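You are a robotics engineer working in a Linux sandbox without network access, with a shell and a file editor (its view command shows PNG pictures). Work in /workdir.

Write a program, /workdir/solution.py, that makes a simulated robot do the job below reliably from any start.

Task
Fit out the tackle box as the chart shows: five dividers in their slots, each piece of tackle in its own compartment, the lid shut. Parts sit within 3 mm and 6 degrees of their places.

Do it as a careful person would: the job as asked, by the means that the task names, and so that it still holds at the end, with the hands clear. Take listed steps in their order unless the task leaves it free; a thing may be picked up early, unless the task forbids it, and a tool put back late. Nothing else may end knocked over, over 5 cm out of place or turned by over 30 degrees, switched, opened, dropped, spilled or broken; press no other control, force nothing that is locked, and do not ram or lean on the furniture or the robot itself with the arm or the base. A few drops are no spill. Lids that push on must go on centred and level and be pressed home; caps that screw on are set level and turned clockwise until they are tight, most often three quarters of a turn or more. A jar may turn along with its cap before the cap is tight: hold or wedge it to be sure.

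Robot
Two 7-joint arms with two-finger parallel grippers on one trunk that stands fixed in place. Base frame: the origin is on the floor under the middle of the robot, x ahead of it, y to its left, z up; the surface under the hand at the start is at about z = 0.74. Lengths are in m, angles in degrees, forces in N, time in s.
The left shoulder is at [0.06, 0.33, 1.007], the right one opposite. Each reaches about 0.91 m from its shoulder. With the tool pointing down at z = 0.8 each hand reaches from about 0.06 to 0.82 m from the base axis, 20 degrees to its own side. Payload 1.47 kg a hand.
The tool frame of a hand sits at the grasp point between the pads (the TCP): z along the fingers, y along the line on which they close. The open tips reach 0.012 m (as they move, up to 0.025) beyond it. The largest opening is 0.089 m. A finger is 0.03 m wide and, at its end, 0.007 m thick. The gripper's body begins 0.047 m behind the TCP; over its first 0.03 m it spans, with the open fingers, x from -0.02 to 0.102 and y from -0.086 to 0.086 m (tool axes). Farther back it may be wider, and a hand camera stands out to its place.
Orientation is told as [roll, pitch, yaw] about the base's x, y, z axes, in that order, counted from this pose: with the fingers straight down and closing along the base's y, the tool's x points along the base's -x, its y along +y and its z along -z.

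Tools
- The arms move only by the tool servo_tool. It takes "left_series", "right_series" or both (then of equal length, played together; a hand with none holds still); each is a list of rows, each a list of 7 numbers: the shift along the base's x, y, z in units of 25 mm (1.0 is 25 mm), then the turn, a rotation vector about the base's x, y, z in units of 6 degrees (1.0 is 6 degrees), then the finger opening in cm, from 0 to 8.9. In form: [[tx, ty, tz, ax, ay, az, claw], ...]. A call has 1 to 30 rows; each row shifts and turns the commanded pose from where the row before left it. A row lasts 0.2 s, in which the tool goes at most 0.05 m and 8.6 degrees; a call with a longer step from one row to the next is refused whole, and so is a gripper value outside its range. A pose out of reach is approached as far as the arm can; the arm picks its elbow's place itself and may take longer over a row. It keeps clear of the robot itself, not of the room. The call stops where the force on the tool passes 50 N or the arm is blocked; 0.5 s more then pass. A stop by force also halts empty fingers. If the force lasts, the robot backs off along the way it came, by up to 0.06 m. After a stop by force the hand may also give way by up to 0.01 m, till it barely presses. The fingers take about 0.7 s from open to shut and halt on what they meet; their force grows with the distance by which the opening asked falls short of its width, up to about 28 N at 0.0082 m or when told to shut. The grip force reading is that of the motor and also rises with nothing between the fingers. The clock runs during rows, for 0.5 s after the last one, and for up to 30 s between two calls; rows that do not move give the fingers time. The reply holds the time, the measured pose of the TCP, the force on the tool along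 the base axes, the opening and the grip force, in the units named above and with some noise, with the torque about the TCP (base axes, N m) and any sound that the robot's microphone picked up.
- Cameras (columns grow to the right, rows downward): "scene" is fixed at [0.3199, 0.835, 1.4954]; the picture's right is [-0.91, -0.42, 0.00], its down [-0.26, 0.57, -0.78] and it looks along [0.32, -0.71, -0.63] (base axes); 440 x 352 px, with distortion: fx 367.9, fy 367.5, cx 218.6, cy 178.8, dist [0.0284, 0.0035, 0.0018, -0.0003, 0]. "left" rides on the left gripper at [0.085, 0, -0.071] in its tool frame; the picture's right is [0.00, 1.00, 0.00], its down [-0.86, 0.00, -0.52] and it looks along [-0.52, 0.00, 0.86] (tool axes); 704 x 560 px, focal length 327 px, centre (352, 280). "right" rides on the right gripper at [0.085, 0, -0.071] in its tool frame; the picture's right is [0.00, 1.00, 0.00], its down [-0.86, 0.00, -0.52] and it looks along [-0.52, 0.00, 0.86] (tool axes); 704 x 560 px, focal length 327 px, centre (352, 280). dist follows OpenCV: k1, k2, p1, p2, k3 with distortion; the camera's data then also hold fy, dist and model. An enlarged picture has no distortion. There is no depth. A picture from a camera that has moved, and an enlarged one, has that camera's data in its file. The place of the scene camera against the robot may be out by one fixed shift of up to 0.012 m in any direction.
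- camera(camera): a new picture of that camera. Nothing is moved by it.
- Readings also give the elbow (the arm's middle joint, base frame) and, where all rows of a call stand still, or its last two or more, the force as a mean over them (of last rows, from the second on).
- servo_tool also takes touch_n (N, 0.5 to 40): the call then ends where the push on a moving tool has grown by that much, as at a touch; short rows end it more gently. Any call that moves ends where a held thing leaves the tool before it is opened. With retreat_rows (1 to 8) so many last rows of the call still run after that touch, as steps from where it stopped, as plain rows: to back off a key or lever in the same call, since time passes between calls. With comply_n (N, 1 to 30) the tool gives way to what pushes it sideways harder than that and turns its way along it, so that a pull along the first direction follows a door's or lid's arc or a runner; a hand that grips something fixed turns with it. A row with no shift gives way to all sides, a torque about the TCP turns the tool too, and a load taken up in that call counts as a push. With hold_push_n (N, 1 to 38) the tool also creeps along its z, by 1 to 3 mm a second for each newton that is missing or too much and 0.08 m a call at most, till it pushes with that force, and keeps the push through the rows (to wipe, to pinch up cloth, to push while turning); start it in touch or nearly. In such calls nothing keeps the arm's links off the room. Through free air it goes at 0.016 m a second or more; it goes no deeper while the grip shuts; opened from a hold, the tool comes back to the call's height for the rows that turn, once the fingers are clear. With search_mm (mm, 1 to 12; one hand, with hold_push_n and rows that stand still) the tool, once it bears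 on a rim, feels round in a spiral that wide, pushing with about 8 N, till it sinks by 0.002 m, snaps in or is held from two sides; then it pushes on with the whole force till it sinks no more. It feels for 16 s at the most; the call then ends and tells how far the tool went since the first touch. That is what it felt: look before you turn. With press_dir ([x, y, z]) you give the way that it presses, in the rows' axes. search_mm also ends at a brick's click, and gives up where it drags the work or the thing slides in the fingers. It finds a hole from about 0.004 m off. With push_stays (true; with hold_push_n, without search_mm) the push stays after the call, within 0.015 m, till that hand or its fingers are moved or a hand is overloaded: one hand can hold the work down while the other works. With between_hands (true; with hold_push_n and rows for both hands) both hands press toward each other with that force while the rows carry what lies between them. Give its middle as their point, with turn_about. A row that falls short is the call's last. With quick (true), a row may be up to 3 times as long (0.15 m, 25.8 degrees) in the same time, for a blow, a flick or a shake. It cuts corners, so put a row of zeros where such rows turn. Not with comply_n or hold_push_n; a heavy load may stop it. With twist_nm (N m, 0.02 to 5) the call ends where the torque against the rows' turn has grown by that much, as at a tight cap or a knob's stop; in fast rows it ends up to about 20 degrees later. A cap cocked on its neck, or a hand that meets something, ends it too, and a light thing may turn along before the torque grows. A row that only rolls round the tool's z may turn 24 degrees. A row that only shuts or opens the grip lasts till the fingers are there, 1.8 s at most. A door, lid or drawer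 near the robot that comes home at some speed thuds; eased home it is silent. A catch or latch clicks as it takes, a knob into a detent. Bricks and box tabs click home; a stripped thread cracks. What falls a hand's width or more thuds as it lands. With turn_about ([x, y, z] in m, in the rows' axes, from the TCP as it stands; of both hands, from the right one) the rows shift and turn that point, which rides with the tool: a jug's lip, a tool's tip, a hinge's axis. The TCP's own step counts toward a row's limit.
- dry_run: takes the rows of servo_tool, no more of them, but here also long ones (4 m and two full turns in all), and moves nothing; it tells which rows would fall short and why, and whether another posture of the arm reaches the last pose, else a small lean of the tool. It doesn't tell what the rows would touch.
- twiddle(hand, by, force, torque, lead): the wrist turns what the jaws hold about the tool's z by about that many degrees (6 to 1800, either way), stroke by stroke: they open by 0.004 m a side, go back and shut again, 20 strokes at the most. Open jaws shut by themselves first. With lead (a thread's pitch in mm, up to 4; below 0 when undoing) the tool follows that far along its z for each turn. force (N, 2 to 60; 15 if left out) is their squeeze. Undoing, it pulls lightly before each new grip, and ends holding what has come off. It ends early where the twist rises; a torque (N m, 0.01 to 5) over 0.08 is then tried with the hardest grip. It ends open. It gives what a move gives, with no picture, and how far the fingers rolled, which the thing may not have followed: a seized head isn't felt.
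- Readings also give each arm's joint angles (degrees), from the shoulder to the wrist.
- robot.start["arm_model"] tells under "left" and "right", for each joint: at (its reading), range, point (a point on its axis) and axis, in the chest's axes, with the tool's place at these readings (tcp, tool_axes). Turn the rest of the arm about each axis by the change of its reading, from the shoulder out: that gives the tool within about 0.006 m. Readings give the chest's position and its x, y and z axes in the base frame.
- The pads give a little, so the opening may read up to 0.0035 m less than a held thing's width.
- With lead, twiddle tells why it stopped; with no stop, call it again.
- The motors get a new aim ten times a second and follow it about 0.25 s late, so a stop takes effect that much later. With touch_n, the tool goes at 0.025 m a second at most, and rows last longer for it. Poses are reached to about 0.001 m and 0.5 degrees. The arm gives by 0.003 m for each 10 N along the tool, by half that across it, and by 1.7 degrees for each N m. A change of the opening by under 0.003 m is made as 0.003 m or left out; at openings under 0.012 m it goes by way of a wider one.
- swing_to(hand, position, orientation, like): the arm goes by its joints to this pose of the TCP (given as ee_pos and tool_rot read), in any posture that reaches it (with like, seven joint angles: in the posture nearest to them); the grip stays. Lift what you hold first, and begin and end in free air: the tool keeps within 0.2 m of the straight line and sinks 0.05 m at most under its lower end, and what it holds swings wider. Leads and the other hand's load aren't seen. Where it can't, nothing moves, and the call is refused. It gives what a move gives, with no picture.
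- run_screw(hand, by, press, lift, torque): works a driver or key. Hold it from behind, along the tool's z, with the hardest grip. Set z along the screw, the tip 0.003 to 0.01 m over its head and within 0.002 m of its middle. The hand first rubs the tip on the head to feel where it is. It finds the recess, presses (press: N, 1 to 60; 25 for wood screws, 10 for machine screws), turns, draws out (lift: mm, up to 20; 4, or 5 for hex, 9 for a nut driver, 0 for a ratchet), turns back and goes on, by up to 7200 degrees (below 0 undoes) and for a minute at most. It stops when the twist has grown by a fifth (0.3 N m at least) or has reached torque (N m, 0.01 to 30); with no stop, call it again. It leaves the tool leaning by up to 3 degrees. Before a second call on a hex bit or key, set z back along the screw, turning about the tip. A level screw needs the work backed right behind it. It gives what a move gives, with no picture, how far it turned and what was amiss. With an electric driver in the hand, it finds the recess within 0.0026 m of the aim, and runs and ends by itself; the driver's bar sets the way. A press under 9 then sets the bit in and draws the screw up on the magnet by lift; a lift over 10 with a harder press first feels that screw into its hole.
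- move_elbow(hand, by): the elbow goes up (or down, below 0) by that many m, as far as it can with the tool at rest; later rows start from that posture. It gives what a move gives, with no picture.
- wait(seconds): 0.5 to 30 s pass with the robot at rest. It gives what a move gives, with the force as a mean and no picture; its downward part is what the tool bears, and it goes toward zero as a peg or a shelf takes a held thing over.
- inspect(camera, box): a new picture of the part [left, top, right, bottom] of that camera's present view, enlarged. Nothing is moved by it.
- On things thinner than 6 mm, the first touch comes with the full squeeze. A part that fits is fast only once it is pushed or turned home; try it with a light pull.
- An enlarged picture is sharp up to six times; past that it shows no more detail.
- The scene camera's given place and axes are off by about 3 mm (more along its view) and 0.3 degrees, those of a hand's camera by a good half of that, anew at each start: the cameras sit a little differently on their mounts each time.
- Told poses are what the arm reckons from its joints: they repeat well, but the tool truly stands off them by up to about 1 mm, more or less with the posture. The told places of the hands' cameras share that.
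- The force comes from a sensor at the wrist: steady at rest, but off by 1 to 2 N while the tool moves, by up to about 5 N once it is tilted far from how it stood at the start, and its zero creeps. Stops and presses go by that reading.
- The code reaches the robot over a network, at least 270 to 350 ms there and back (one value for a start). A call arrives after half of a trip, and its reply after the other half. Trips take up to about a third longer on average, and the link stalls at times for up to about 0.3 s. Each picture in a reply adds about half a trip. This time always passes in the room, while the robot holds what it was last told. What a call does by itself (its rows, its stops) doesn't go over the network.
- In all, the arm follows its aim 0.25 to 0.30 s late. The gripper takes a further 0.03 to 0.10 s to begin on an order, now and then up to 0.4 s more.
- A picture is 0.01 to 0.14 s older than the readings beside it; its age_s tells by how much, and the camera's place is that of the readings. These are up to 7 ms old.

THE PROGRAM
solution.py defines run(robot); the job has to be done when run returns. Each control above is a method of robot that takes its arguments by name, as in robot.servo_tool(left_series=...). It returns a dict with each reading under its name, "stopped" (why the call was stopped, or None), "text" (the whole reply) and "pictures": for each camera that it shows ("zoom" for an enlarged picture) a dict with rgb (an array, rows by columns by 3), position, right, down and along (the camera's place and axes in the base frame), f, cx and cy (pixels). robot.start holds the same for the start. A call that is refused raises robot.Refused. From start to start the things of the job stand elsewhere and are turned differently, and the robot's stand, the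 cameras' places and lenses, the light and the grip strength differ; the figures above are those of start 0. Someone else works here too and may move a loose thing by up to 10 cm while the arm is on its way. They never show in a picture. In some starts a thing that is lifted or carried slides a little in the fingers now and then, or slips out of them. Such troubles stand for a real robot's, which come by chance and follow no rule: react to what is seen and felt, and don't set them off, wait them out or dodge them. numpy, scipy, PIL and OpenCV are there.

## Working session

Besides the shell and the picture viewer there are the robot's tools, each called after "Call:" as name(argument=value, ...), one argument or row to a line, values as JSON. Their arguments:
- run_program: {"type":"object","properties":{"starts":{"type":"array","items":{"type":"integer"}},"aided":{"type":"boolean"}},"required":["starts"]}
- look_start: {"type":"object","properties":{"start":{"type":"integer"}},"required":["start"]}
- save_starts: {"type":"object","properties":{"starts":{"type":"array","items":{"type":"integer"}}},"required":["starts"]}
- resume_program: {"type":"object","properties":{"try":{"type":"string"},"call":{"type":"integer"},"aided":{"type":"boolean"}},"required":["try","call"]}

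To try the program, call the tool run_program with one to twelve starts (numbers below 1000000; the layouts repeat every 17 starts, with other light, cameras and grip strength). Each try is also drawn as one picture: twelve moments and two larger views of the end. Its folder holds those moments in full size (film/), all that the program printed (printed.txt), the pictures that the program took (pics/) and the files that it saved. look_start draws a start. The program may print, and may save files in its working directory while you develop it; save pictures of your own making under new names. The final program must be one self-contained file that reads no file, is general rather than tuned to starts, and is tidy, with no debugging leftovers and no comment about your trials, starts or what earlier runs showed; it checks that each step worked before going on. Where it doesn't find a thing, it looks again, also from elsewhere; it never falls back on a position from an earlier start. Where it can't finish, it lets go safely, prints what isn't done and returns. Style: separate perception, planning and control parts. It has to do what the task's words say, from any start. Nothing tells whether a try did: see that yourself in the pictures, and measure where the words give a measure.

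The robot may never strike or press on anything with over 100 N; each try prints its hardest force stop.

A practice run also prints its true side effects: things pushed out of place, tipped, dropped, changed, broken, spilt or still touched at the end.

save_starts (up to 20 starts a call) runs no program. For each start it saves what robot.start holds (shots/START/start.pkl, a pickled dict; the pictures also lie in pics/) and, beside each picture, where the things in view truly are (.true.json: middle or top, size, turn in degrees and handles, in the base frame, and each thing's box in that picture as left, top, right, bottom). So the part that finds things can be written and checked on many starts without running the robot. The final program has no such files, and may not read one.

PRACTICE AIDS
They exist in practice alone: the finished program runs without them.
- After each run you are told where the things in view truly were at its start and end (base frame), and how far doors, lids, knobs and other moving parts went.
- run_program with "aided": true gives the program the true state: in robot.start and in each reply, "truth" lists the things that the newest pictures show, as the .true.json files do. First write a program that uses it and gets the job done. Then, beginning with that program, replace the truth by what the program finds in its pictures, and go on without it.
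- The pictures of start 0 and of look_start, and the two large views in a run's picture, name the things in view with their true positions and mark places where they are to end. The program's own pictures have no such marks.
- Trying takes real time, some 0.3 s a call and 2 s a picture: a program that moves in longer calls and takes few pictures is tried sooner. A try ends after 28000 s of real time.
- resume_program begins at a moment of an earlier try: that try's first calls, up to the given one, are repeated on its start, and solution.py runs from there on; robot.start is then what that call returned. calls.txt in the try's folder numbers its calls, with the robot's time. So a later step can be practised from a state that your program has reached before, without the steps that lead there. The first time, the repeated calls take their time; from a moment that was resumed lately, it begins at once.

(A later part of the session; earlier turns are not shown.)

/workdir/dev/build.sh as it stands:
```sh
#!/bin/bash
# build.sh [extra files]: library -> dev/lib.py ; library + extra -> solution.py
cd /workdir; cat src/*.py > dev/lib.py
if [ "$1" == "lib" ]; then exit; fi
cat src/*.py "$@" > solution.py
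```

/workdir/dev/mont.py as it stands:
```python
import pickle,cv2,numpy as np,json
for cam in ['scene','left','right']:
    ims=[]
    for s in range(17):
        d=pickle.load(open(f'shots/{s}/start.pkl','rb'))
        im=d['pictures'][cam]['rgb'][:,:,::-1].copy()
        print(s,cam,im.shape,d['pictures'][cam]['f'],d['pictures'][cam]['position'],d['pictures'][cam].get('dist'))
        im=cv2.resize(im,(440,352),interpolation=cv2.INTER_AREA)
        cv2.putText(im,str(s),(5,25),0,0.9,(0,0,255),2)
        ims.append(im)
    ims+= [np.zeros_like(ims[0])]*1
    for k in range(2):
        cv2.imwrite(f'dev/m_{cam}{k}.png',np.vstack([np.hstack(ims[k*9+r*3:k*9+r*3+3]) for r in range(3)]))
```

Call:
run_program(
  starts=[523,524,525,526,527,528,529,530,531,532],
)

```text
start 523: the program ran to its end; ended at 1192 s after 606 calls; force stops 0; side effects: none; picture: runs/088_start523/film.png
truly, at the start (base frame, m): tackle box middle [0.635, 0.07, 0.758], turned -99.0 degrees; yellow divider middle [0.624, 0.396, 0.767], turned -89.0 degrees; yellow divider middle [0.624, 0.356, 0.767], turned -89.0 degrees; yellow divider middle [0.625, 0.316, 0.767], turned -89.0 degrees; yellow divider middle [0.625, 0.276, 0.767], turned -89.0 degrees; yellow divider middle [0.625, 0.236, 0.767], turned -89.0 degrees; green minnow lure middle [0.473, -0.232, 0.748], turned -120.0 degrees; pink pencil lure middle [0.588, -0.162, 0.76], turned -89.0 degrees; orange crank lure middle [0.579, -0.281, 0.76], turned -89.0 degrees; red popper lure middle [0.456, -0.044, 0.748], turned 119.0 degrees; bell sinker middle [0.632, -0.281, 0.763], turned -89.0 degrees; purple bead tub middle [0.702, -0.224, 0.763], turned -108.0 degrees; white float middle [0.709,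 -0.352, 0.748], turned -145.0 degrees; blue leader spool middle [0.518, -0.333, 0.758], turned 172.0 degrees; tackle board middle [0.614, -0.212, 0.75], turned -89.0 degrees; divider board middle [0.625, 0.316, 0.75], turned -89.0 degrees
truly, at the end (base frame, m): tackle box middle [0.631, 0.065, 0.758], turned -98.0 degrees; yellow divider middle [0.588, 0.147, 0.759], turned -98.0 degrees; yellow divider middle [0.636, 0.103, 0.759], turned -98.0 degrees; yellow divider middle [0.685, 0.057, 0.759], turned 82.0 degrees; yellow divider middle [0.572, 0.035, 0.759], turned -98.0 degrees; yellow divider middle [0.621, -0.01, 0.759], turned -98.0 degrees; green minnow lure middle [0.693, 0.114, 0.752], turned -98.0 degrees; pink pencil lure middle [0.677, 0.001, 0.752], turned -98.0 degrees; orange crank lure middle [0.641, 0.141, 0.752], turned -96.0 degrees; red popper lure middle [0.627, 0.045, 0.752], turned -96.0 degrees; bell sinker middle [0.618, -0.029, 0.755], turned -161.0 degrees; purple bead tub middle [0.59, 0.167, 0.755], turned -139.0 degrees; white float middle [0.58, 0.091, 0.752], turned -98.0 degrees; blue leader spool middle [0.567, -0.003, 0.752], turned 109.0 degrees; divider board middle [0.625, 0.311, 0.75], turned -89.0 degrees; tackle board middle [0.614, -0.212, 0.75], turned -89.0 degrees
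truly, parts that move: tackle box lid turns from 0 (shut) to 125 (open) degrees: 125 at the start, -0 to 125 on the way, -0 at the end
Setback: the fingers missed the pencil.
The tackle box is fitted out and shut.

start 524: the program ran to its end; ended at 993 s after 509 calls; force stops 0; side effects: none; picture: runs/088_start524/film.png
truly, at the start (base frame, m): tackle box middle [0.541, 0.023, 0.758], turned -83.0 degrees; yellow divider middle [0.538, 0.349, 0.767], turned -96.0 degrees; yellow divider middle [0.534, 0.309, 0.767], turned -96.0 degrees; yellow divider middle [0.53, 0.269, 0.767], turned -96.0 degrees; yellow divider middle [0.526, 0.229, 0.767], turned -96.0 degrees; yellow divider middle [0.522, 0.19, 0.767], turned -96.0 degrees; green minnow lure middle [0.621, -0.241, 0.76], turned 101.0 degrees; pink pencil lure middle [0.49, -0.235, 0.76], turned -90.0 degrees; orange crank lure middle [0.48, -0.354, 0.76], turned -90.0 degrees; red popper lure middle [0.372, -0.103, 0.748], turned 8.0 degrees; bell sinker middle [0.533, -0.355, 0.763], turned -90.0 degrees; purple bead tub middle [0.656, -0.33, 0.751], turned 122.0 degrees; white float middle [0.471, -0.47, 0.748], turned 83.0 degrees; blue leader spool middle [0.691, -0.153, 0.748], turned -3.0 degrees; tackle box lid middle [0.675, 0.038, 0.847], turned to 125.0 degrees (shut 0.0, open 125.0); divider board middle [0.53, 0.269, 0.75], turned -96.0 degrees
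truly, at the end (base frame, m): tackle box middle [0.535, 0.019, 0.758], turned -83.0 degrees; yellow divider middle [0.472, 0.087, 0.759], turned -83.0 degrees; yellow divider middle [0.531, 0.056, 0.759], turned -83.0 degrees; yellow divider middle [0.589, 0.025, 0.759], turned 97.0 degrees; yellow divider middle [0.486, -0.025, 0.759], turned -83.0 degrees; yellow divider middle [0.544, -0.056, 0.759], turned -83.0 degrees; green minnow lure middle [0.583, 0.082, 0.752], turned -83.0 degrees; pink pencil lure middle [0.596, -0.032, 0.752], turned -85.0 degrees; orange crank lure middle [0.527, 0.094, 0.752], turned -86.0 degrees; red popper lure middle [0.536, 0.001, 0.752], turned -83.0 degrees; bell sinker middle [0.546, -0.075, 0.755], turned -110.0 degrees; purple bead tub middle [0.47, 0.106, 0.755], turned 126.0 degrees; white float middle [0.479, 0.031, 0.752], turned -83.0 degrees; blue leader spool middle [0.49, -0.063, 0.752], turned -88.0 degrees; tackle board middle [0.515, -0.285, 0.75], turned -90.0 degrees; divider board middle [0.529, 0.26, 0.75], turned -97.0 degrees
truly, parts that move: tackle box lid turns from 0 (shut) to 125 (open) degrees: 125 at the start, -0 to 125 on the way, -0 at the end
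Setback: the fingers missed the pencil.
The tackle box is fitted out and shut.

start 525: the program ran to its end; ended at 1062 s after 546 calls; force stops 0; side effects: none; picture: runs/088_start525/film.png
truly, at the start (base frame, m): tackle box middle [0.631, -0.041, 0.758], turned -110.0 degrees; yellow divider middle [0.615, 0.3, 0.767], turned -90.0 degrees; yellow divider middle [0.615, 0.26, 0.767], turned -90.0 degrees; yellow divider middle [0.615, 0.22, 0.767], turned -90.0 degrees; yellow divider middle [0.615, 0.18, 0.767], turned -90.0 degrees; yellow divider middle [0.615, 0.14, 0.767], turned -90.0 degrees; green minnow lure middle [0.479, -0.428, 0.748], turned -90.0 degrees; pink pencil lure middle [0.59, -0.285, 0.76], turned -90.0 degrees; orange crank lure middle [0.58, -0.404, 0.76], turned -90.0 degrees; red popper lure middle [0.746, -0.366, 0.748], turned 95.0 degrees; bell sinker middle [0.633, -0.405, 0.763], turned -90.0 degrees; purple bead tub middle [0.464, -0.145, 0.751], turned -125.0 degrees; white float middle [0.776, -0.233, 0.748], turned -29.0 degrees; blue leader spool middle [0.53, -0.335, 0.76], turned -128.0 degrees; tackle board middle [0.615, -0.335, 0.75], turned -90.0 degrees; divider board middle [0.615, 0.22, 0.75], turned -90.0 degrees
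truly, at the end (base frame, m): tackle box middle [0.63, -0.041, 0.758], turned -110.0 degrees; yellow divider middle [0.606, 0.049, 0.759], turned -110.0 degrees; yellow divider middle [0.643, -0.005, 0.759], turned -110.0 degrees; yellow divider middle [0.681, -0.059, 0.759], turned 70.0 degrees; yellow divider middle [0.567, -0.057, 0.759], turned -110.0 degrees; yellow divider middle [0.605, -0.112, 0.759], turned -110.0 degrees; green minnow lure middle [0.701, -0.005, 0.752], turned -113.0 degrees; pink pencil lure middle [0.661, -0.114, 0.752], turned -110.0 degrees; orange crank lure middle [0.657, 0.029, 0.752], turned -109.0 degrees; red popper lure middle [0.622, -0.058, 0.752], turned -109.0 degrees; purple bead tub middle [0.611, 0.066, 0.755], turned -174.0 degrees; white float middle [0.586, -0.004, 0.752], turned -111.0 degrees; blue leader spool middle [0.552, -0.093, 0.752], turned 107.0 degrees; tackle board middle [0.615, -0.335, 0.75], turned -90.0 degrees; divider board middle [0.615, 0.221, 0.75], turned -90.0 degrees
truly, parts that move: tackle box lid turns from 0 (shut) to 125 (open) degrees: 125 at the start, -0 to 125 on the way, -0 at the end
The tackle box is fitted out and shut.

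start 526: the program ran to its end; ended at 988 s after 540 calls; force stops 0; side effects: none; picture: runs/088_start526/film.png
truly, at the start (base frame, m): tackle box middle [0.593, -0.033, 0.758], turned -89.0 degrees; yellow divider middle [0.534, 0.338, 0.767], turned -80.0 degrees; yellow divider middle [0.54, 0.299, 0.767], turned -80.0 degrees; yellow divider middle [0.547, 0.26, 0.767], turned -80.0 degrees; yellow divider middle [0.554, 0.22, 0.767], turned -80.0 degrees; yellow divider middle [0.561, 0.181, 0.767], turned -80.0 degrees; green minnow lure middle [0.689, -0.442, 0.748], turned 4.0 degrees; pink pencil lure middle [0.54, -0.235, 0.76], turned -90.0 degrees; orange crank lure middle [0.53, -0.354, 0.76], turned -90.0 degrees; red popper lure middle [0.615, -0.212, 0.762], turned -117.0 degrees; bell sinker middle [0.583, -0.355, 0.763], turned -90.0 degrees; purple bead tub middle [0.459, -0.088, 0.751], turned 39.0 degrees; white float middle [0.749, -0.361, 0.748], turned 135.0 degrees; blue leader spool middle [0.459, -0.374, 0.76], turned -92.0 degrees; tackle board middle [0.565, -0.285, 0.75], turned -90.0 degrees; divider board middle [0.547, 0.26, 0.75], turned -80.0 degrees
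truly, at the end (base frame, m): tackle box middle [0.584, -0.032, 0.758], turned -90.0 degrees; yellow divider middle [0.529, 0.043, 0.759], turned -90.0 degrees; yellow divider middle [0.583, 0.006, 0.759], turned -90.0 degrees; yellow divider middle [0.637, -0.032, 0.759], turned 90.0 degrees; yellow divider middle [0.53, -0.07, 0.759], turned -90.0 degrees; yellow divider middle [0.584, -0.108, 0.759], turned -90.0 degrees; green minnow lure middle [0.637, 0.025, 0.752], turned -90.0 degrees; pink pencil lure middle [0.638, -0.088, 0.752], turned -87.0 degrees; orange crank lure middle [0.582, 0.044, 0.752], turned -89.0 degrees; red popper lure middle [0.584, -0.051, 0.752], turned -90.0 degrees; bell sinker middle [0.585, -0.126, 0.755], turned -135.0 degrees; purple bead tub middle [0.53, 0.062, 0.755], turned -49.0 degrees; white float middle [0.53, -0.014, 0.752], turned -87.0 degrees; blue leader spool middle [0.529, -0.109, 0.752], turned 44.0 degrees; tackle board middle [0.565, -0.285, 0.75], turned -90.0 degrees; divider board middle [0.547, 0.261, 0.75], turned -81.0 degrees
truly, parts that move: tackle box lid turns from 0 (shut) to 125 (open) degrees: 125 at the start, -0 to 125 on the way, -0 at the end
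The tackle box is fitted out and shut.

start 527: the program ran to its end; ended at 1159 s after 620 calls; force stops 0; side effects: none; picture: runs/088_start527/film.png
truly, at the start (base frame, m): tackle box middle [0.63, 0.005, 0.758], turned -94.0 degrees; yellow divider middle [0.643, 0.327, 0.767], turned -82.0 degrees; yellow divider middle [0.648, 0.287, 0.767], turned -82.0 degrees; yellow divider middle [0.654, 0.248, 0.767], turned -82.0 degrees; yellow divider middle [0.659, 0.208, 0.767], turned -82.0 degrees; yellow divider middle [0.665, 0.169, 0.767], turned -82.0 degrees; green minnow lure middle [0.466, -0.227, 0.749], turned -89.0 degrees; pink pencil lure middle [0.59, -0.235, 0.76], turned -90.0 degrees; orange crank lure middle [0.58, -0.354, 0.76], turned -90.0 degrees; red popper lure middle [0.588, -0.42, 0.748], turned -178.0 degrees; bell sinker middle [0.633, -0.355, 0.763], turned -90.0 degrees; purple bead tub middle [0.515, -0.374, 0.763], turned 89.0 degrees; white float middle [0.76, -0.193, 0.748], turned 115.0 degrees; blue leader spool middle [0.687, -0.174, 0.76], turned 151.0 degrees; tackle board middle [0.615, -0.285, 0.75], turned -90.0 degrees
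truly, at the end (base frame, m): tackle box middle [0.625, 0.006, 0.758], turned -95.0 degrees; yellow divider middle [0.578, 0.086, 0.759], turned -95.0 degrees; yellow divider middle [0.629, 0.044, 0.759], turned -95.0 degrees; yellow divider middle [0.679, 0.002, 0.759], turned 85.0 degrees; yellow divider middle [0.569, -0.027, 0.759], turned -95.0 degrees; yellow divider middle [0.619, -0.069, 0.759], turned 85.0 degrees; green minnow lure middle [0.685, 0.058, 0.752], turned -95.0 degrees; pink pencil lure middle [0.675, -0.056, 0.752], turned -95.0 degrees; orange crank lure middle [0.632, 0.082, 0.752], turned -94.0 degrees; red popper lure middle [0.623, -0.013, 0.752], turned -94.0 degrees; purple bead tub middle [0.579, 0.105, 0.755], turned -51.0 degrees; white float middle [0.573, 0.029, 0.752], turned -94.0 degrees; blue leader spool middle [0.565, -0.066, 0.752], turned 101.0 degrees; tackle board middle [0.615, -0.285, 0.75], turned -90.0 degrees; divider board middle [0.653, 0.252, 0.75], turned -82.0 degrees
truly, parts that move: tackle box lid turns from 0 (shut) to 125 (open) degrees: 125 at the start, -0 to 125 on the way, -0 at the end
The tackle box is fitted out and shut.

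start 528: the program ran to its end; ended at 1131 s after 596 calls; force stops 0; side effects: none; picture: runs/088_start528/film.png
truly, at the start (base frame, m): tackle box middle [0.592, -0.021, 0.758], turned -90.0 degrees; yellow divider middle [0.565, 0.3, 0.767], turned -90.0 degrees; yellow divider middle [0.565, 0.26, 0.767], turned -90.0 degrees; yellow divider middle [0.565, 0.22, 0.767], turned -90.0 degrees; yellow divider middle [0.565, 0.18, 0.767], turned -90.0 degrees; yellow divider middle [0.565, 0.14, 0.767], turned -90.0 degrees; green minnow lure middle [0.432, -0.373, 0.748], turned -76.0 degrees; pink pencil lure middle [0.54, -0.285, 0.76], turned -90.0 degrees; orange crank lure middle [0.53, -0.404, 0.76], turned -90.0 degrees; red popper lure middle [0.522, -0.494, 0.748], turned 38.0 degrees; bell sinker middle [0.583, -0.405, 0.763], turned -90.0 degrees; purple bead tub middle [0.405, -0.122, 0.751], turned -123.0 degrees; white float middle [0.703, -0.292, 0.749], turned -170.0 degrees; blue leader spool middle [0.68, -0.417, 0.758], turned 121.0 degrees; tackle box lid middle [0.727, -0.021, 0.847], turned to 125.0 degrees (shut 0.0, open 125.0); tackle board middle [0.565, -0.335, 0.75], turned -90.0 degrees
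truly, at the end (base frame, m): tackle box middle [0.586, -0.022, 0.758], turned -90.0 degrees; yellow divider middle [0.533, 0.054, 0.759], turned -90.0 degrees; yellow divider middle [0.587, 0.016, 0.759], turned 90.0 degrees; yellow divider middle [0.641, -0.022, 0.759], turned 90.0 degrees; yellow divider middle [0.533, -0.059, 0.759], turned -90.0 degrees; yellow divider middle [0.587, -0.097, 0.759], turned -90.0 degrees; green minnow lure middle [0.641, 0.035, 0.752], turned -90.0 degrees; pink pencil lure middle [0.639, -0.079, 0.752], turned -90.0 degrees; orange crank lure middle [0.588, 0.055, 0.752], turned -93.0 degrees; red popper lure middle [0.588, -0.041, 0.752], turned -90.0 degrees; purple bead tub middle [0.534, 0.074, 0.755], turned 116.0 degrees; white float middle [0.532, -0.002, 0.752], turned -91.0 degrees; blue leader spool middle [0.533, -0.098, 0.752], turned 114.0 degrees; tackle board middle [0.565, -0.335, 0.75], turned -90.0 degrees; divider board middle [0.565, 0.219, 0.75], turned -90.0 degrees
truly, parts that move: tackle box lid turns from 0 (shut) to 125 (open) degrees: 125 at the start, -0 to 125 on the way, -0 at the end
Setback: the divider slipped out.
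Setback: the leader spool slipped out.
The tackle box is fitted out and shut.

start 529: the program ran to its end; ended at 1055 s after 554 calls; force stops 0; side effects: none; picture: runs/088_start529/film.png
truly, at the start (base frame, m): tackle box middle [0.518, 0.013, 0.758], turned -85.0 degrees; yellow divider middle [0.523, 0.347, 0.767], turned -101.0 degrees; yellow divider middle [0.515, 0.308, 0.767], turned -101.0 degrees; yellow divider middle [0.508, 0.269, 0.767], turned -101.0 degrees; yellow divider middle [0.5, 0.23, 0.767], turned -101.0 degrees; yellow divider middle [0.492, 0.19, 0.767], turned -101.0 degrees; green minnow lure middle [0.434, -0.44, 0.748], turned 11.0 degrees; pink pencil lure middle [0.49, -0.235, 0.76], turned -90.0 degrees; orange crank lure middle [0.48, -0.354, 0.76], turned -90.0 degrees; red popper lure middle [0.379, -0.087, 0.748], turned -86.0 degrees; bell sinker middle [0.533, -0.355, 0.763], turned -90.0 degrees; purple bead tub middle [0.43, -0.183, 0.763], turned -149.0 degrees; white float middle [0.671, -0.182, 0.748], turned 26.0 degrees; blue leader spool middle [0.598, -0.442, 0.748], turned -54.0 degrees; tackle box lid middle [0.652, 0.025, 0.847], turned to 125.0 degrees (shut 0.0, open 125.0); divider board middle [0.508, 0.269, 0.75], turned -101.0 degrees
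truly, at the end (base frame, m): tackle box middle [0.51, 0.011, 0.758], turned -85.0 degrees; yellow divider middle [0.45, 0.082, 0.759], turned -85.0 degrees; yellow divider middle [0.507, 0.048, 0.759], turned -85.0 degrees; yellow divider middle [0.564, 0.016, 0.759], turned -85.0 degrees; yellow divider middle [0.459, -0.031, 0.759], turned -85.0 degrees; yellow divider middle [0.516, -0.064, 0.759], turned -85.0 degrees; green minnow lure middle [0.56, 0.075, 0.752], turned -85.0 degrees; pink pencil lure middle [0.57, -0.041, 0.752], turned -85.0 degrees; orange crank lure middle [0.504, 0.088, 0.752], turned -87.0 degrees; red popper lure middle [0.511, -0.006, 0.752], turned -87.0 degrees; bell sinker middle [0.518, -0.085, 0.755], turned 176.0 degrees; purple bead tub middle [0.448, 0.1, 0.755], turned 50.0 degrees; white float middle [0.455, 0.025, 0.752], turned -83.0 degrees; blue leader spool middle [0.461, -0.069, 0.752], turned 176.0 degrees; tackle board middle [0.515, -0.285, 0.75], turned -90.0 degrees; divider board middle [0.508, 0.271, 0.75], turned -100.0 degrees
truly, parts that move: tackle box lid turns from 0 (shut) to 125 (open) degrees: 125 at the start, -0 to 125 on the way, -0 at the end
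Setback: the divider slipped out.
Setback: the minnow slipped out.
The tackle box is fitted out and shut.

start 530: the program ran to its end; ended at 950 s after 492 calls; force stops 0; side effects: none; picture: runs/088_start530/film.png
truly, at the start (base frame, m): tackle box middle [0.54, 0.051, 0.758], turned -77.0 degrees; yellow divider middle [0.514, 0.399, 0.767], turned -85.0 degrees; yellow divider middle [0.518, 0.359, 0.767], turned -85.0 degrees; yellow divider middle [0.521, 0.319, 0.767], turned -85.0 degrees; yellow divider middle [0.524, 0.279, 0.767], turned -85.0 degrees; yellow divider middle [0.528, 0.239, 0.767], turned -85.0 degrees; green minnow lure middle [0.646, -0.149, 0.748], turned -78.0 degrees; pink pencil lure middle [0.49, -0.185, 0.76], turned -90.0 degrees; orange crank lure middle [0.48, -0.304, 0.76], turned -90.0 degrees; red popper lure middle [0.414, -0.217, 0.76], turned -168.0 degrees; bell sinker middle [0.533, -0.305, 0.763], turned -90.0 degrees; purple bead tub middle [0.655, -0.228, 0.751], turned 74.0 degrees; white float middle [0.372, -0.096, 0.748], turned 59.0 degrees; blue leader spool middle [0.633, -0.306, 0.757], turned 167.0 degrees; divider board middle [0.521, 0.319, 0.75], turned -85.0 degrees; tackle box lid middle [0.671, 0.08, 0.847], turned to 125.0 degrees (shut 0.0, open 125.0)
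truly, at the end (base frame, m): tackle box middle [0.538, 0.05, 0.758], turned -77.0 degrees; yellow divider middle [0.47, 0.112, 0.759], turned -77.0 degrees; yellow divider middle [0.53, 0.087, 0.759], turned -77.0 degrees; yellow divider middle [0.591, 0.062, 0.759], turned 103.0 degrees; yellow divider middle [0.494, 0.002, 0.759], turned -77.0 degrees; yellow divider middle [0.555, -0.024, 0.759], turned -77.0 degrees; green minnow lure middle [0.579, 0.118, 0.752], turned -80.0 degrees; pink pencil lure middle [0.604, 0.007, 0.752], turned -78.0 degrees; orange crank lure middle [0.522, 0.125, 0.752], turned -78.0 degrees; red popper lure middle [0.544, 0.033, 0.752], turned -77.0 degrees; bell sinker middle [0.559, -0.043, 0.755], turned -123.0 degrees; purple bead tub middle [0.465, 0.13, 0.755], turned -16.0 degrees; white float middle [0.481, 0.057, 0.752], turned -79.0 degrees; blue leader spool middle [0.502, -0.036, 0.752], turned -162.0 degrees; divider board middle [0.521, 0.316, 0.75], turned -85.0 degrees; tackle board middle [0.515, -0.235, 0.75], turned -90.0 degrees
truly, parts that move: tackle box lid turns from 0 (shut) to 125 (open) degrees: 125 at the start, -0 to 125 on the way, -0 at the end
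The tackle box is fitted out and shut.

start 531: the program ran to its end; ended at 1224 s after 604 calls; force stops 0; side effects: none; picture: runs/088_start531/film.png
truly, at the start (base frame, m): tackle box middle [0.533, 0.057, 0.758], turned -84.0 degrees; yellow divider middle [0.515, 0.396, 0.767], turned -103.0 degrees; yellow divider middle [0.506, 0.357, 0.767], turned -103.0 degrees; yellow divider middle [0.497, 0.318, 0.767], turned -103.0 degrees; yellow divider middle [0.488, 0.279, 0.767], turned -103.0 degrees; yellow divider middle [0.479, 0.24, 0.767], turned -103.0 degrees; green minnow lure middle [0.459, -0.401, 0.748], turned 147.0 degrees; pink pencil lure middle [0.49, -0.185, 0.76], turned -90.0 degrees; orange crank lure middle [0.48, -0.304, 0.76], turned -90.0 degrees; red popper lure middle [0.381, -0.097, 0.748], turned -162.0 degrees; bell sinker middle [0.533, -0.305, 0.763], turned -90.0 degrees; purple bead tub middle [0.585, -0.088, 0.753], turned -180.0 degrees; white float middle [0.589, -0.193, 0.76], turned -65.0 degrees; blue leader spool middle [0.663, -0.143, 0.748], turned -11.0 degrees; tackle board middle [0.515, -0.235, 0.75], turned -90.0 degrees; tackle box lid middle [0.667, 0.071, 0.847], turned to 125.0 degrees (shut 0.0, open 125.0)
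truly, at the end (base frame, m): tackle box middle [0.527, 0.055, 0.758], turned -84.0 degrees; yellow divider middle [0.466, 0.124, 0.759], turned -85.0 degrees; yellow divider middle [0.523, 0.092, 0.759], turned -85.0 degrees; yellow divider middle [0.581, 0.06, 0.759], turned 96.0 degrees; yellow divider middle [0.477, 0.012, 0.759], turned -84.0 degrees; yellow divider middle [0.534, -0.021, 0.759], turned -84.0 degrees; green minnow lure middle [0.575, 0.118, 0.752], turned -86.0 degrees; pink pencil lure middle [0.585, 0.002, 0.752], turned -84.0 degrees; orange crank lure middle [0.519, 0.131, 0.752], turned -85.0 degrees; red popper lure middle [0.529, 0.037, 0.752], turned -85.0 degrees; purple bead tub middle [0.464, 0.142, 0.755], turned 8.0 degrees; white float middle [0.471, 0.069, 0.752], turned -85.0 degrees; blue leader spool middle [0.479, -0.026, 0.752], turned -170.0 degrees; divider board middle [0.495, 0.309, 0.75], turned -104.0 degrees; tackle board middle [0.515, -0.235, 0.75], turned -90.0 degrees
truly, parts that move: tackle box lid turns from 0 (shut) to 125 (open) degrees: 125 at the start, -0 to 125 on the way, -0 at the end
Setback: the minnow slipped out.
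The tackle box is fitted out and shut.

start 532: the program ran to its end; ended at 1265 s after 646 calls; force stops 0; side effects: none; picture: runs/088_start532/film.png
truly, at the start (base frame, m): tackle box middle [0.492, 0.032, 0.758], turned -88.0 degrees; yellow divider middle [0.441, 0.376, 0.767], turned -65.0 degrees; yellow divider middle [0.457, 0.339, 0.767], turned -65.0 degrees; yellow divider middle [0.474, 0.303, 0.767], turned -65.0 degrees; yellow divider middle [0.49, 0.267, 0.767], turned -65.0 degrees; yellow divider middle [0.507, 0.23, 0.767], turned -65.0 degrees; green minnow lure middle [0.367, -0.247, 0.76], turned 93.0 degrees; pink pencil lure middle [0.44, -0.185, 0.76], turned -90.0 degrees; orange crank lure middle [0.43, -0.304, 0.76], turned -90.0 degrees; red popper lure middle [0.345, -0.351, 0.758], turned -6.0 degrees; bell sinker middle [0.483, -0.305, 0.763], turned -90.0 degrees; purple bead tub middle [0.516, -0.396, 0.751], turned 0.0 degrees; white float middle [0.554, -0.316, 0.76], turned 60.0 degrees; blue leader spool middle [0.353, -0.074, 0.748], turned -169.0 degrees; tackle box lid middle [0.627, 0.037, 0.847], turned to 125.0 degrees (shut 0.0, open 125.0); divider board middle [0.474, 0.303, 0.75], turned -65.0 degrees
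truly, at the end (base frame, m): tackle box middle [0.49, 0.032, 0.758], turned -88.0 degrees; yellow divider middle [0.434, 0.106, 0.759], turned -88.0 degrees; yellow divider middle [0.489, 0.07, 0.759], turned -89.0 degrees; yellow divider middle [0.544, 0.033, 0.759], turned 92.0 degrees; yellow divider middle [0.437, -0.007, 0.759], turned 91.0 degrees; yellow divider middle [0.492, -0.044, 0.759], turned -89.0 degrees; green minnow lure middle [0.543, 0.09, 0.752], turned -91.0 degrees; pink pencil lure middle [0.546, -0.023, 0.752], turned -89.0 degrees; orange crank lure middle [0.489, 0.108, 0.752], turned -88.0 degrees; red popper lure middle [0.489, 0.013, 0.752], turned -87.0 degrees; bell sinker middle [0.493, -0.064, 0.755], turned -134.0 degrees; purple bead tub middle [0.435, 0.126, 0.755], turned -139.0 degrees; white float middle [0.436, 0.048, 0.752], turned -88.0 degrees; blue leader spool middle [0.438, -0.045, 0.752], turned 58.0 degrees; divider board middle [0.473, 0.306, 0.75], turned -65.0 degrees; tackle board middle [0.465, -0.235, 0.75], turned -90.0 degrees
truly, parts that move: tackle box lid turns from 0 (shut) to 125 (open) degrees: 125 at the start, -0 to 125 on the way, -0 at the end
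Setback: the divider slipped out.
Setback: the divider has moved.
Setback: the popper slipped out.
Setback: the bead tub slipped out.
The tackle box is fitted out and shut.
```

```bash
cd /workdir && cat dev/r074.txt | head -3 && cat dev/meas2.py && cat dev/t_end2.py && cat /tmp/ends.py && cat /tmp/mont.py
```

```text
476|626 4 -94|578 83 -94 629 41 -94 680 0 86 570 -30 -94 621 -72 86|mi 684 57 -94,pe 676 -56 -95,cr 631 81 -94,po 625 -15 -94,si 619 -91,tu 577 103,fl 573 27 -94,sp 566 -68
477|586 -21 -90|532 54 -90 586 16 -90 641 -22 90 533 -60 -90 587 -97 -90|mi 641 35 -89,pe 640 -79 -90,cr 587 54 -91,po 586 -39 -91,si 587 -117,tu 533 74,fl 533 -3 -89,sp 533 -97
478|516 11 -85|456 82 -85 513 48 -85 570 16 95 465 -31 -85 522 -64 -85|mi 565 74 -86,pe 573 -42 -85,cr 509 88 -86,po 517 -7 -85,si 523 -83,tu 454 103,fl 460 27 -85,sp 469 -68
"""as meas.py, but the box pose is fitted to its own and the dividers' rounded places"""
import sys; sys.path.insert(0,'/workdir/dev')
from lib import *
SL=[(0,1),(1,2),(2,3),(0,4),(1,5)]
CELL=dict(mi=(2,0,3),pe=(2,3,6),cr=(1,0,2),po=(1,2,5),si=(1,5,6),tu=(0,0,1),fl=(0,1,4),sp=(0,4,6))
def refine(b,d):
    box=level_pose(b[0]/1000,b[1]/1000,RIM_Z,b[2]+90)
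    sl=[min(SL,key=lambda sl:np.linalg.norm(divider_seat(box,*sl).p[:2]*1000-q[:2])) for q in d]
    def f(v):
        B=level_pose(v[0]/1000,v[1]/1000,RIM_Z,v[2]+90)
        return np.concatenate([(v-b)/0.29]+[(divider_seat(B,*s).p[:2]*1000-q[:2])/0.45 for s,q in zip(sl,d)])
    v=least_squares(f,np.array(b,float),bounds=(np.array(b)-.5,np.array(b)+.5)).x
    return level_pose(v[0]/1000,v[1]/1000,RIM_Z,v[2]+90),sl
if __name__=='__main__':
  A={}
  for l in sys.stdin:
    if not l.strip(): continue
    s,b,d,t=l.split('|'); b=[float(x) for x in b.split()]; d=np.array(d.split(),float).reshape(-1,3)
    box,sl=refine(b,d); by=box.yaw-90
    errs=[(np.linalg.norm(divider_seat(box,*k).p[:2]*1000-q[:2]),abs(wrap(q[2]-by,180))) for k,q in zip(sl,d)]
    out=[]; worst=0
    for w in t.split(','):
        w=w.split(); o=(box.local([float(w[1])/1000,float(w[2])/1000,0])-Compartment(*CELL[w[0]]).middle)[:2]*1000; worst=max(worst,np.hypot(*o))
        A.setdefault(w[0],[]).append(o)
        out.append('%s %.1f,%.1f'%(w[0],*o)+(' y%.0f'%wrap(float(w[3])-by) if len(w)>3 else ''))
    print(s,len(set(sl)),'div %.1f %.0f|'%tuple(np.max(errs,0)),'|'.join(out),"WORST %.1f"%worst)
  for k,v in A.items(): print(k,np.mean(v,0).round(1),np.std(v,0).round(1))
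from t_end import *
tiles=[]
for l in open(sys.argv[1]):
    s,b,*_=l.split('|'); b=[float(x) for x in b.split()]; box=level_pose(b[0]/1000,b[1]/1000,RIM_Z,b[2]+90)
    run=glob.glob('runs/%s_start%s'%(sys.argv[2],s))[0].split('/')[1]
    c=Compartment(*CELLS[SINKER]); vs=close_views(run,box,12)
    def ob(vb):
        d=vb[1].local(vb[0].camera.p)-c.middle; return abs(d[1])/d[2]+0.5*abs(d[0])/d[2]+(5 if not vb[0].faces(vb[1].apply(c.middle),0) else 0)
    v,bb=min(vs,key=ob)
    im=rect(v,bb,SINKER,FLOOR_Z+0.008,5,(0.03,0.03)); cv2.putText(im,s+' '+v.name,(3,15),0,0.5,(255,255,255),1); tiles.append(im[:300,:300])
while len(tiles)%4: tiles.append(tiles[0]*0)
cv2.imwrite('/tmp/v2.png',np.vstack([np.hstack(tiles[i:i+4]) for i in range(0,len(tiles),4)]))
import sys; sys.path.insert(0,'/workdir/dev')
from t_end import *
tiles=[]
for l in open(sys.argv[1]):
    s,b,*_=l.split('|')
    if s not in sys.argv[3:]: continue
    b=[float(x) for x in b.split()]; box=level_pose(b[0]/1000,b[1]/1000,RIM_Z,b[2]+90)
    run=glob.glob('runs/%s_start%s'%(sys.argv[2],s))[0].split('/')[1]
    vs=close_views(run,box,2); row=[]
    for v,bb in vs:
        ys,xs=np.meshgrid(np.arange(0.13,-0.13,-0.0003),np.arange(0.1,-0.1,-0.0003))
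        P=bb.apply(np.stack([xs,ys,0*xs+FLOOR_Z+0.008-RIM_Z],-1)); px=v.project(P.reshape(-1,3)).reshape(*xs.shape,2).astype(np.float32)
        im=cv2.remap((np.clip(v.rgb,0,1)**0.8*255).astype(np.uint8)[...,::-1].copy(),px[...,0],px[...,1],cv2.INTER_CUBIC)
        for k,c in CELLS.items():
            m=Compartment(*c).middle; cv2.drawMarker(im,(round((0.13-m[1])/0.0003),round((0.1-m[0])/0.0003)),(0,255,255),cv2.MARKER_CROSS,20,1)
        cv2.putText(im,s+' '+v.name,(3,15),0,0.5,(255,255,255),1); row.append(im)
    tiles.append(np.hstack(row))
cv2.imwrite('/tmp/v2.png',np.vstack(tiles))
import sys,glob,cv2,numpy as np
run,lo,hi=sys.argv[1],int(sys.argv[2]),int(sys.argv[3]); cols=int(sys.argv[4]) if len(sys.argv)>4 else 4
fs=sorted(glob.glob(f'/workdir/runs/{run}/pics/*.png'),key=lambda f:int(f.split('/')[-1].split('_')[0]))
tiles=[]
for f in fs:
    if lo<=int(f.split('/')[-1].split('_')[0])<=hi:
        im=cv2.resize(cv2.imread(f),(440,350),interpolation=cv2.INTER_AREA); cv2.putText(im,f.split('/')[-1],(3,15),0,0.5,(0,255,255),1); tiles.append(im)
tiles=tiles[:16]
while len(tiles)%cols: tiles.append(tiles[0]*0)
cv2.imwrite('/tmp/v2.png',np.vstack([np.hstack(tiles[i:i+cols]) for i in range(0,len(tiles),cols)]))
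```

```bash
cd /workdir && cat > dev/r088.txt <<'E'
523|631 65 -98|588 147 -98 636 103 -98 685 57 82 572 35 -98 621 -10 -98|mi 693 114 -98,pe 677 1 -98,cr 641 141 -96,po 627 45 -96,si 618 -29,tu 590 167,fl 580 91 -98,sp 567 -3
524|535 19 -83|472 87 -83 531 56 -83 589 25 97 486 -25 -83 544 -56 -83|mi 583 82 -83,pe 596 -32 -85,cr 527 94 -86,po 536 1 -83,si 546 -75,tu 470 106,fl 479 31 -83,sp 490 -63
525|630 -41 -110|606 49 -110 643 -5 -110 681 -59 70 567 -57 -110 605 -112 -110|mi 701 -5 -113,pe 661 -114 -110,cr 657 29 -109,po 622 -58 -109,tu 611 66,fl 586 -4 -111,sp 552 -93
526|584 -32 -90|529 43 -90 583 6 -90 637 -32 90 530 -70 -90 584 -108 -90|mi 637 25 -90,pe 638 -88 -87,cr 582 44 -89,po 584 -51 -90,si 585 -126,tu 530 62,fl 530 -14 -87,sp 529 -109
527|625 6 -95|578 86 -95 629 44 -95 679 2 85 569 -27 -95 619 -69 85|mi 685 58 -95,pe 675 -56 -95,cr 632 82 -94,po 623 -13 -94,tu 579 105,fl 573 29 -94,sp 565 -66
528|586 -22 -90|533 54 -90 587 16 90 641 -22 90 533 -59 -90 587 -97 -90|mi 641 35 -90,pe 639 -79 -90,cr 588 55 -93,po 588 -41 -90,tu 534 74,fl 532 -2 -91,sp 533 -98
529|510 11 -85|450 82 -85 507 48 -85 564 16 -85 459 -31 -85 516 -64 -85|mi 560 75 -85,pe 570 -41 -85,cr 504 88 -87,po 511 -6 -87,si 518 -85,tu 448 100,fl 455 25 -83,sp 461 -69
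530|538 50 -77|470 112 -77 530 87 -77 591 62 103 494 2 -77 555 -24 -77|mi 579 118 -80,pe 604 7 -78,cr 522 125 -78,po 544 33 -77,si 559 -43,tu 465 130,fl 481 57 -79,sp 502 -36
531|527 55 -84|466 124 -85 523 92 -85 581 60 96 477 12 -84 534 -21 -84|mi 575 118 -86,pe 585 2 -84,cr 519 131 -85,po 529 37 -85,tu 464 142,fl 471 69 -85,sp 479 -26
532|490 32 -88|434 106 -88 489 70 -89 544 33 92 437 -7 91 492 -44 -89|mi 543 90 -91,pe 546 -23 -89,cr 489 108 -88,po 489 13 -87,si 493 -64,tu 435 126,fl 436 48 -88,sp 438 -45
E
dev/build.sh lib >/dev/null; cmp solution.py dev/final_g.py; python3 dev/meas2.py < dev/r088.txt; python3 dev/t_end2.py dev/r088.txt 088
```

```text
523 5 div 0.8 0| mi 0.6,-0.1 y-0|pe 0.3,0.3 y-0|cr -0.7,0.6 y2|po -1.3,-1.5 y2|si 0.0,0.1|tu -0.8,0.5|fl -0.2,-0.1 y-0|sp -0.1,-0.0 WORST 2.0
524 5 div 0.5 0| mi 1.2,-0.3 y0|pe 0.4,-0.5 y-2|cr 1.0,-0.5 y-3|po -1.2,1.1 y0|si -0.4,0.5|tu -0.1,-0.5|fl -0.2,0.0 y0|sp -0.6,0.3 WORST 1.6
525 5 div 0.8 0| mi 0.1,0.5 y-3|pe -0.1,-1.1 y0|cr 1.1,-1.5 y1|po -1.9,-0.3 y1|tu -0.8,-1.4|fl -0.3,0.4 y-1|sp -1.6,0.0 WORST 1.9
526 5 div 0.6 0| mi -0.3,-0.4 y-0|pe 0.1,1.1 y3|cr -1.2,0.0 y1|po 0.3,-0.1 y-0|si 1.0,1.0|tu 0.8,-0.6|fl 0.5,-0.5 y3|sp -1.0,-0.6 WORST 1.4
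527 5 div 0.6 0| mi 1.0,-0.6 y-0|pe 0.7,-0.5 y-0|cr 0.2,0.0 y1|po -0.7,-0.5 y1|tu -0.6,-0.4|fl -0.1,-0.5 y1|sp -0.1,-1.0 WORST 1.2
528 5 div 0.6 0| mi 0.4,-0.4 y0|pe -1.4,0.1 y0|cr 1.4,0.7 y-3|po 1.5,-0.4 y0|tu 1.3,0.7|fl -0.5,0.8 y-1|sp 0.6,-0.3 WORST 1.6
529 5 div 0.6 0| mi 1.2,2.3 y0|pe 1.5,0.4 y0|cr 0.4,1.1 y-2|po -0.4,1.7 y-2|si 0.0,-1.5|tu -0.4,-1.1|fl 0.4,-0.4 y2|sp -1.4,0.4 WORST 2.6
530 5 div 0.8 0| mi 0.5,0.1 y-3|pe 0.7,0.9 y-1|cr 0.4,0.6 y-1|po 1.8,0.9 y0|si -0.2,-0.4|tu -0.2,-0.9|fl -0.5,0.4 y-2|sp -0.3,-0.0 WORST 2.0
531 5 div 0.8 1| mi 0.1,1.0 y-2|pe -1.5,-0.9 y0|cr -0.3,0.7 y-1|po 0.3,1.1 y-1|tu 0.0,-1.7|fl -0.3,1.0 y-1|sp -1.7,0.6 WORST 1.8
532 5 div 0.6 1| mi 0.6,-0.7 y-3|pe 0.5,0.8 y-1|cr 1.1,-0.0 y0|po -1.5,-0.1 y1|si 0.4,-1.1|tu 1.6,0.6|fl 0.5,-1.3 y0|sp -0.1,0.6 WORST 1.7
mi [0.5 0.2] [0.5 0.9]
pe [0.1 0. ] [0.9 0.7]
cr [0.3 0.2] [0.8 0.7]
po [-0.3  0.2] [1.2 0.9]
si [ 0.1 -0.2] [0.4 0.9]
tu [ 0.1 -0.5] [0.8 0.8]
fl [-0.1 -0. ] [0.4 0.7]
sp [-0.6  0. ] [0.8 0.5]
```

View /tmp/v2.png

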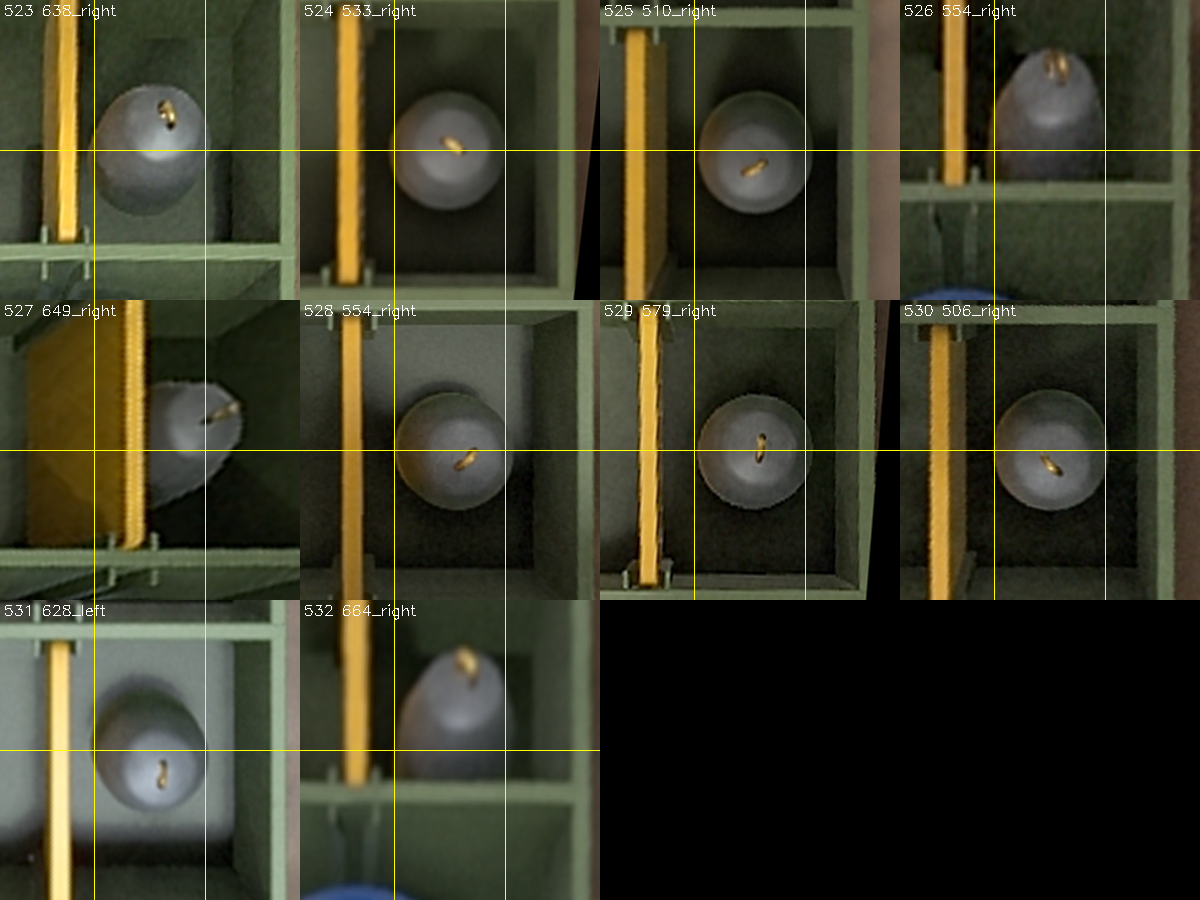

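```bash
cd /workdir && python3 /tmp/ends.py dev/r088.txt 088 527 528 && cp /tmp/v2.png /tmp/e1.png && python3 /tmp/ends.py dev/r088.txt 088 529 531 && cp /tmp/v2.png /tmp/e2.png && python3 /tmp/ends.py dev/r088.txt 088 532 523 && cp /tmp/v2.png /tmp/e3.png
```

```text
(no output)
```

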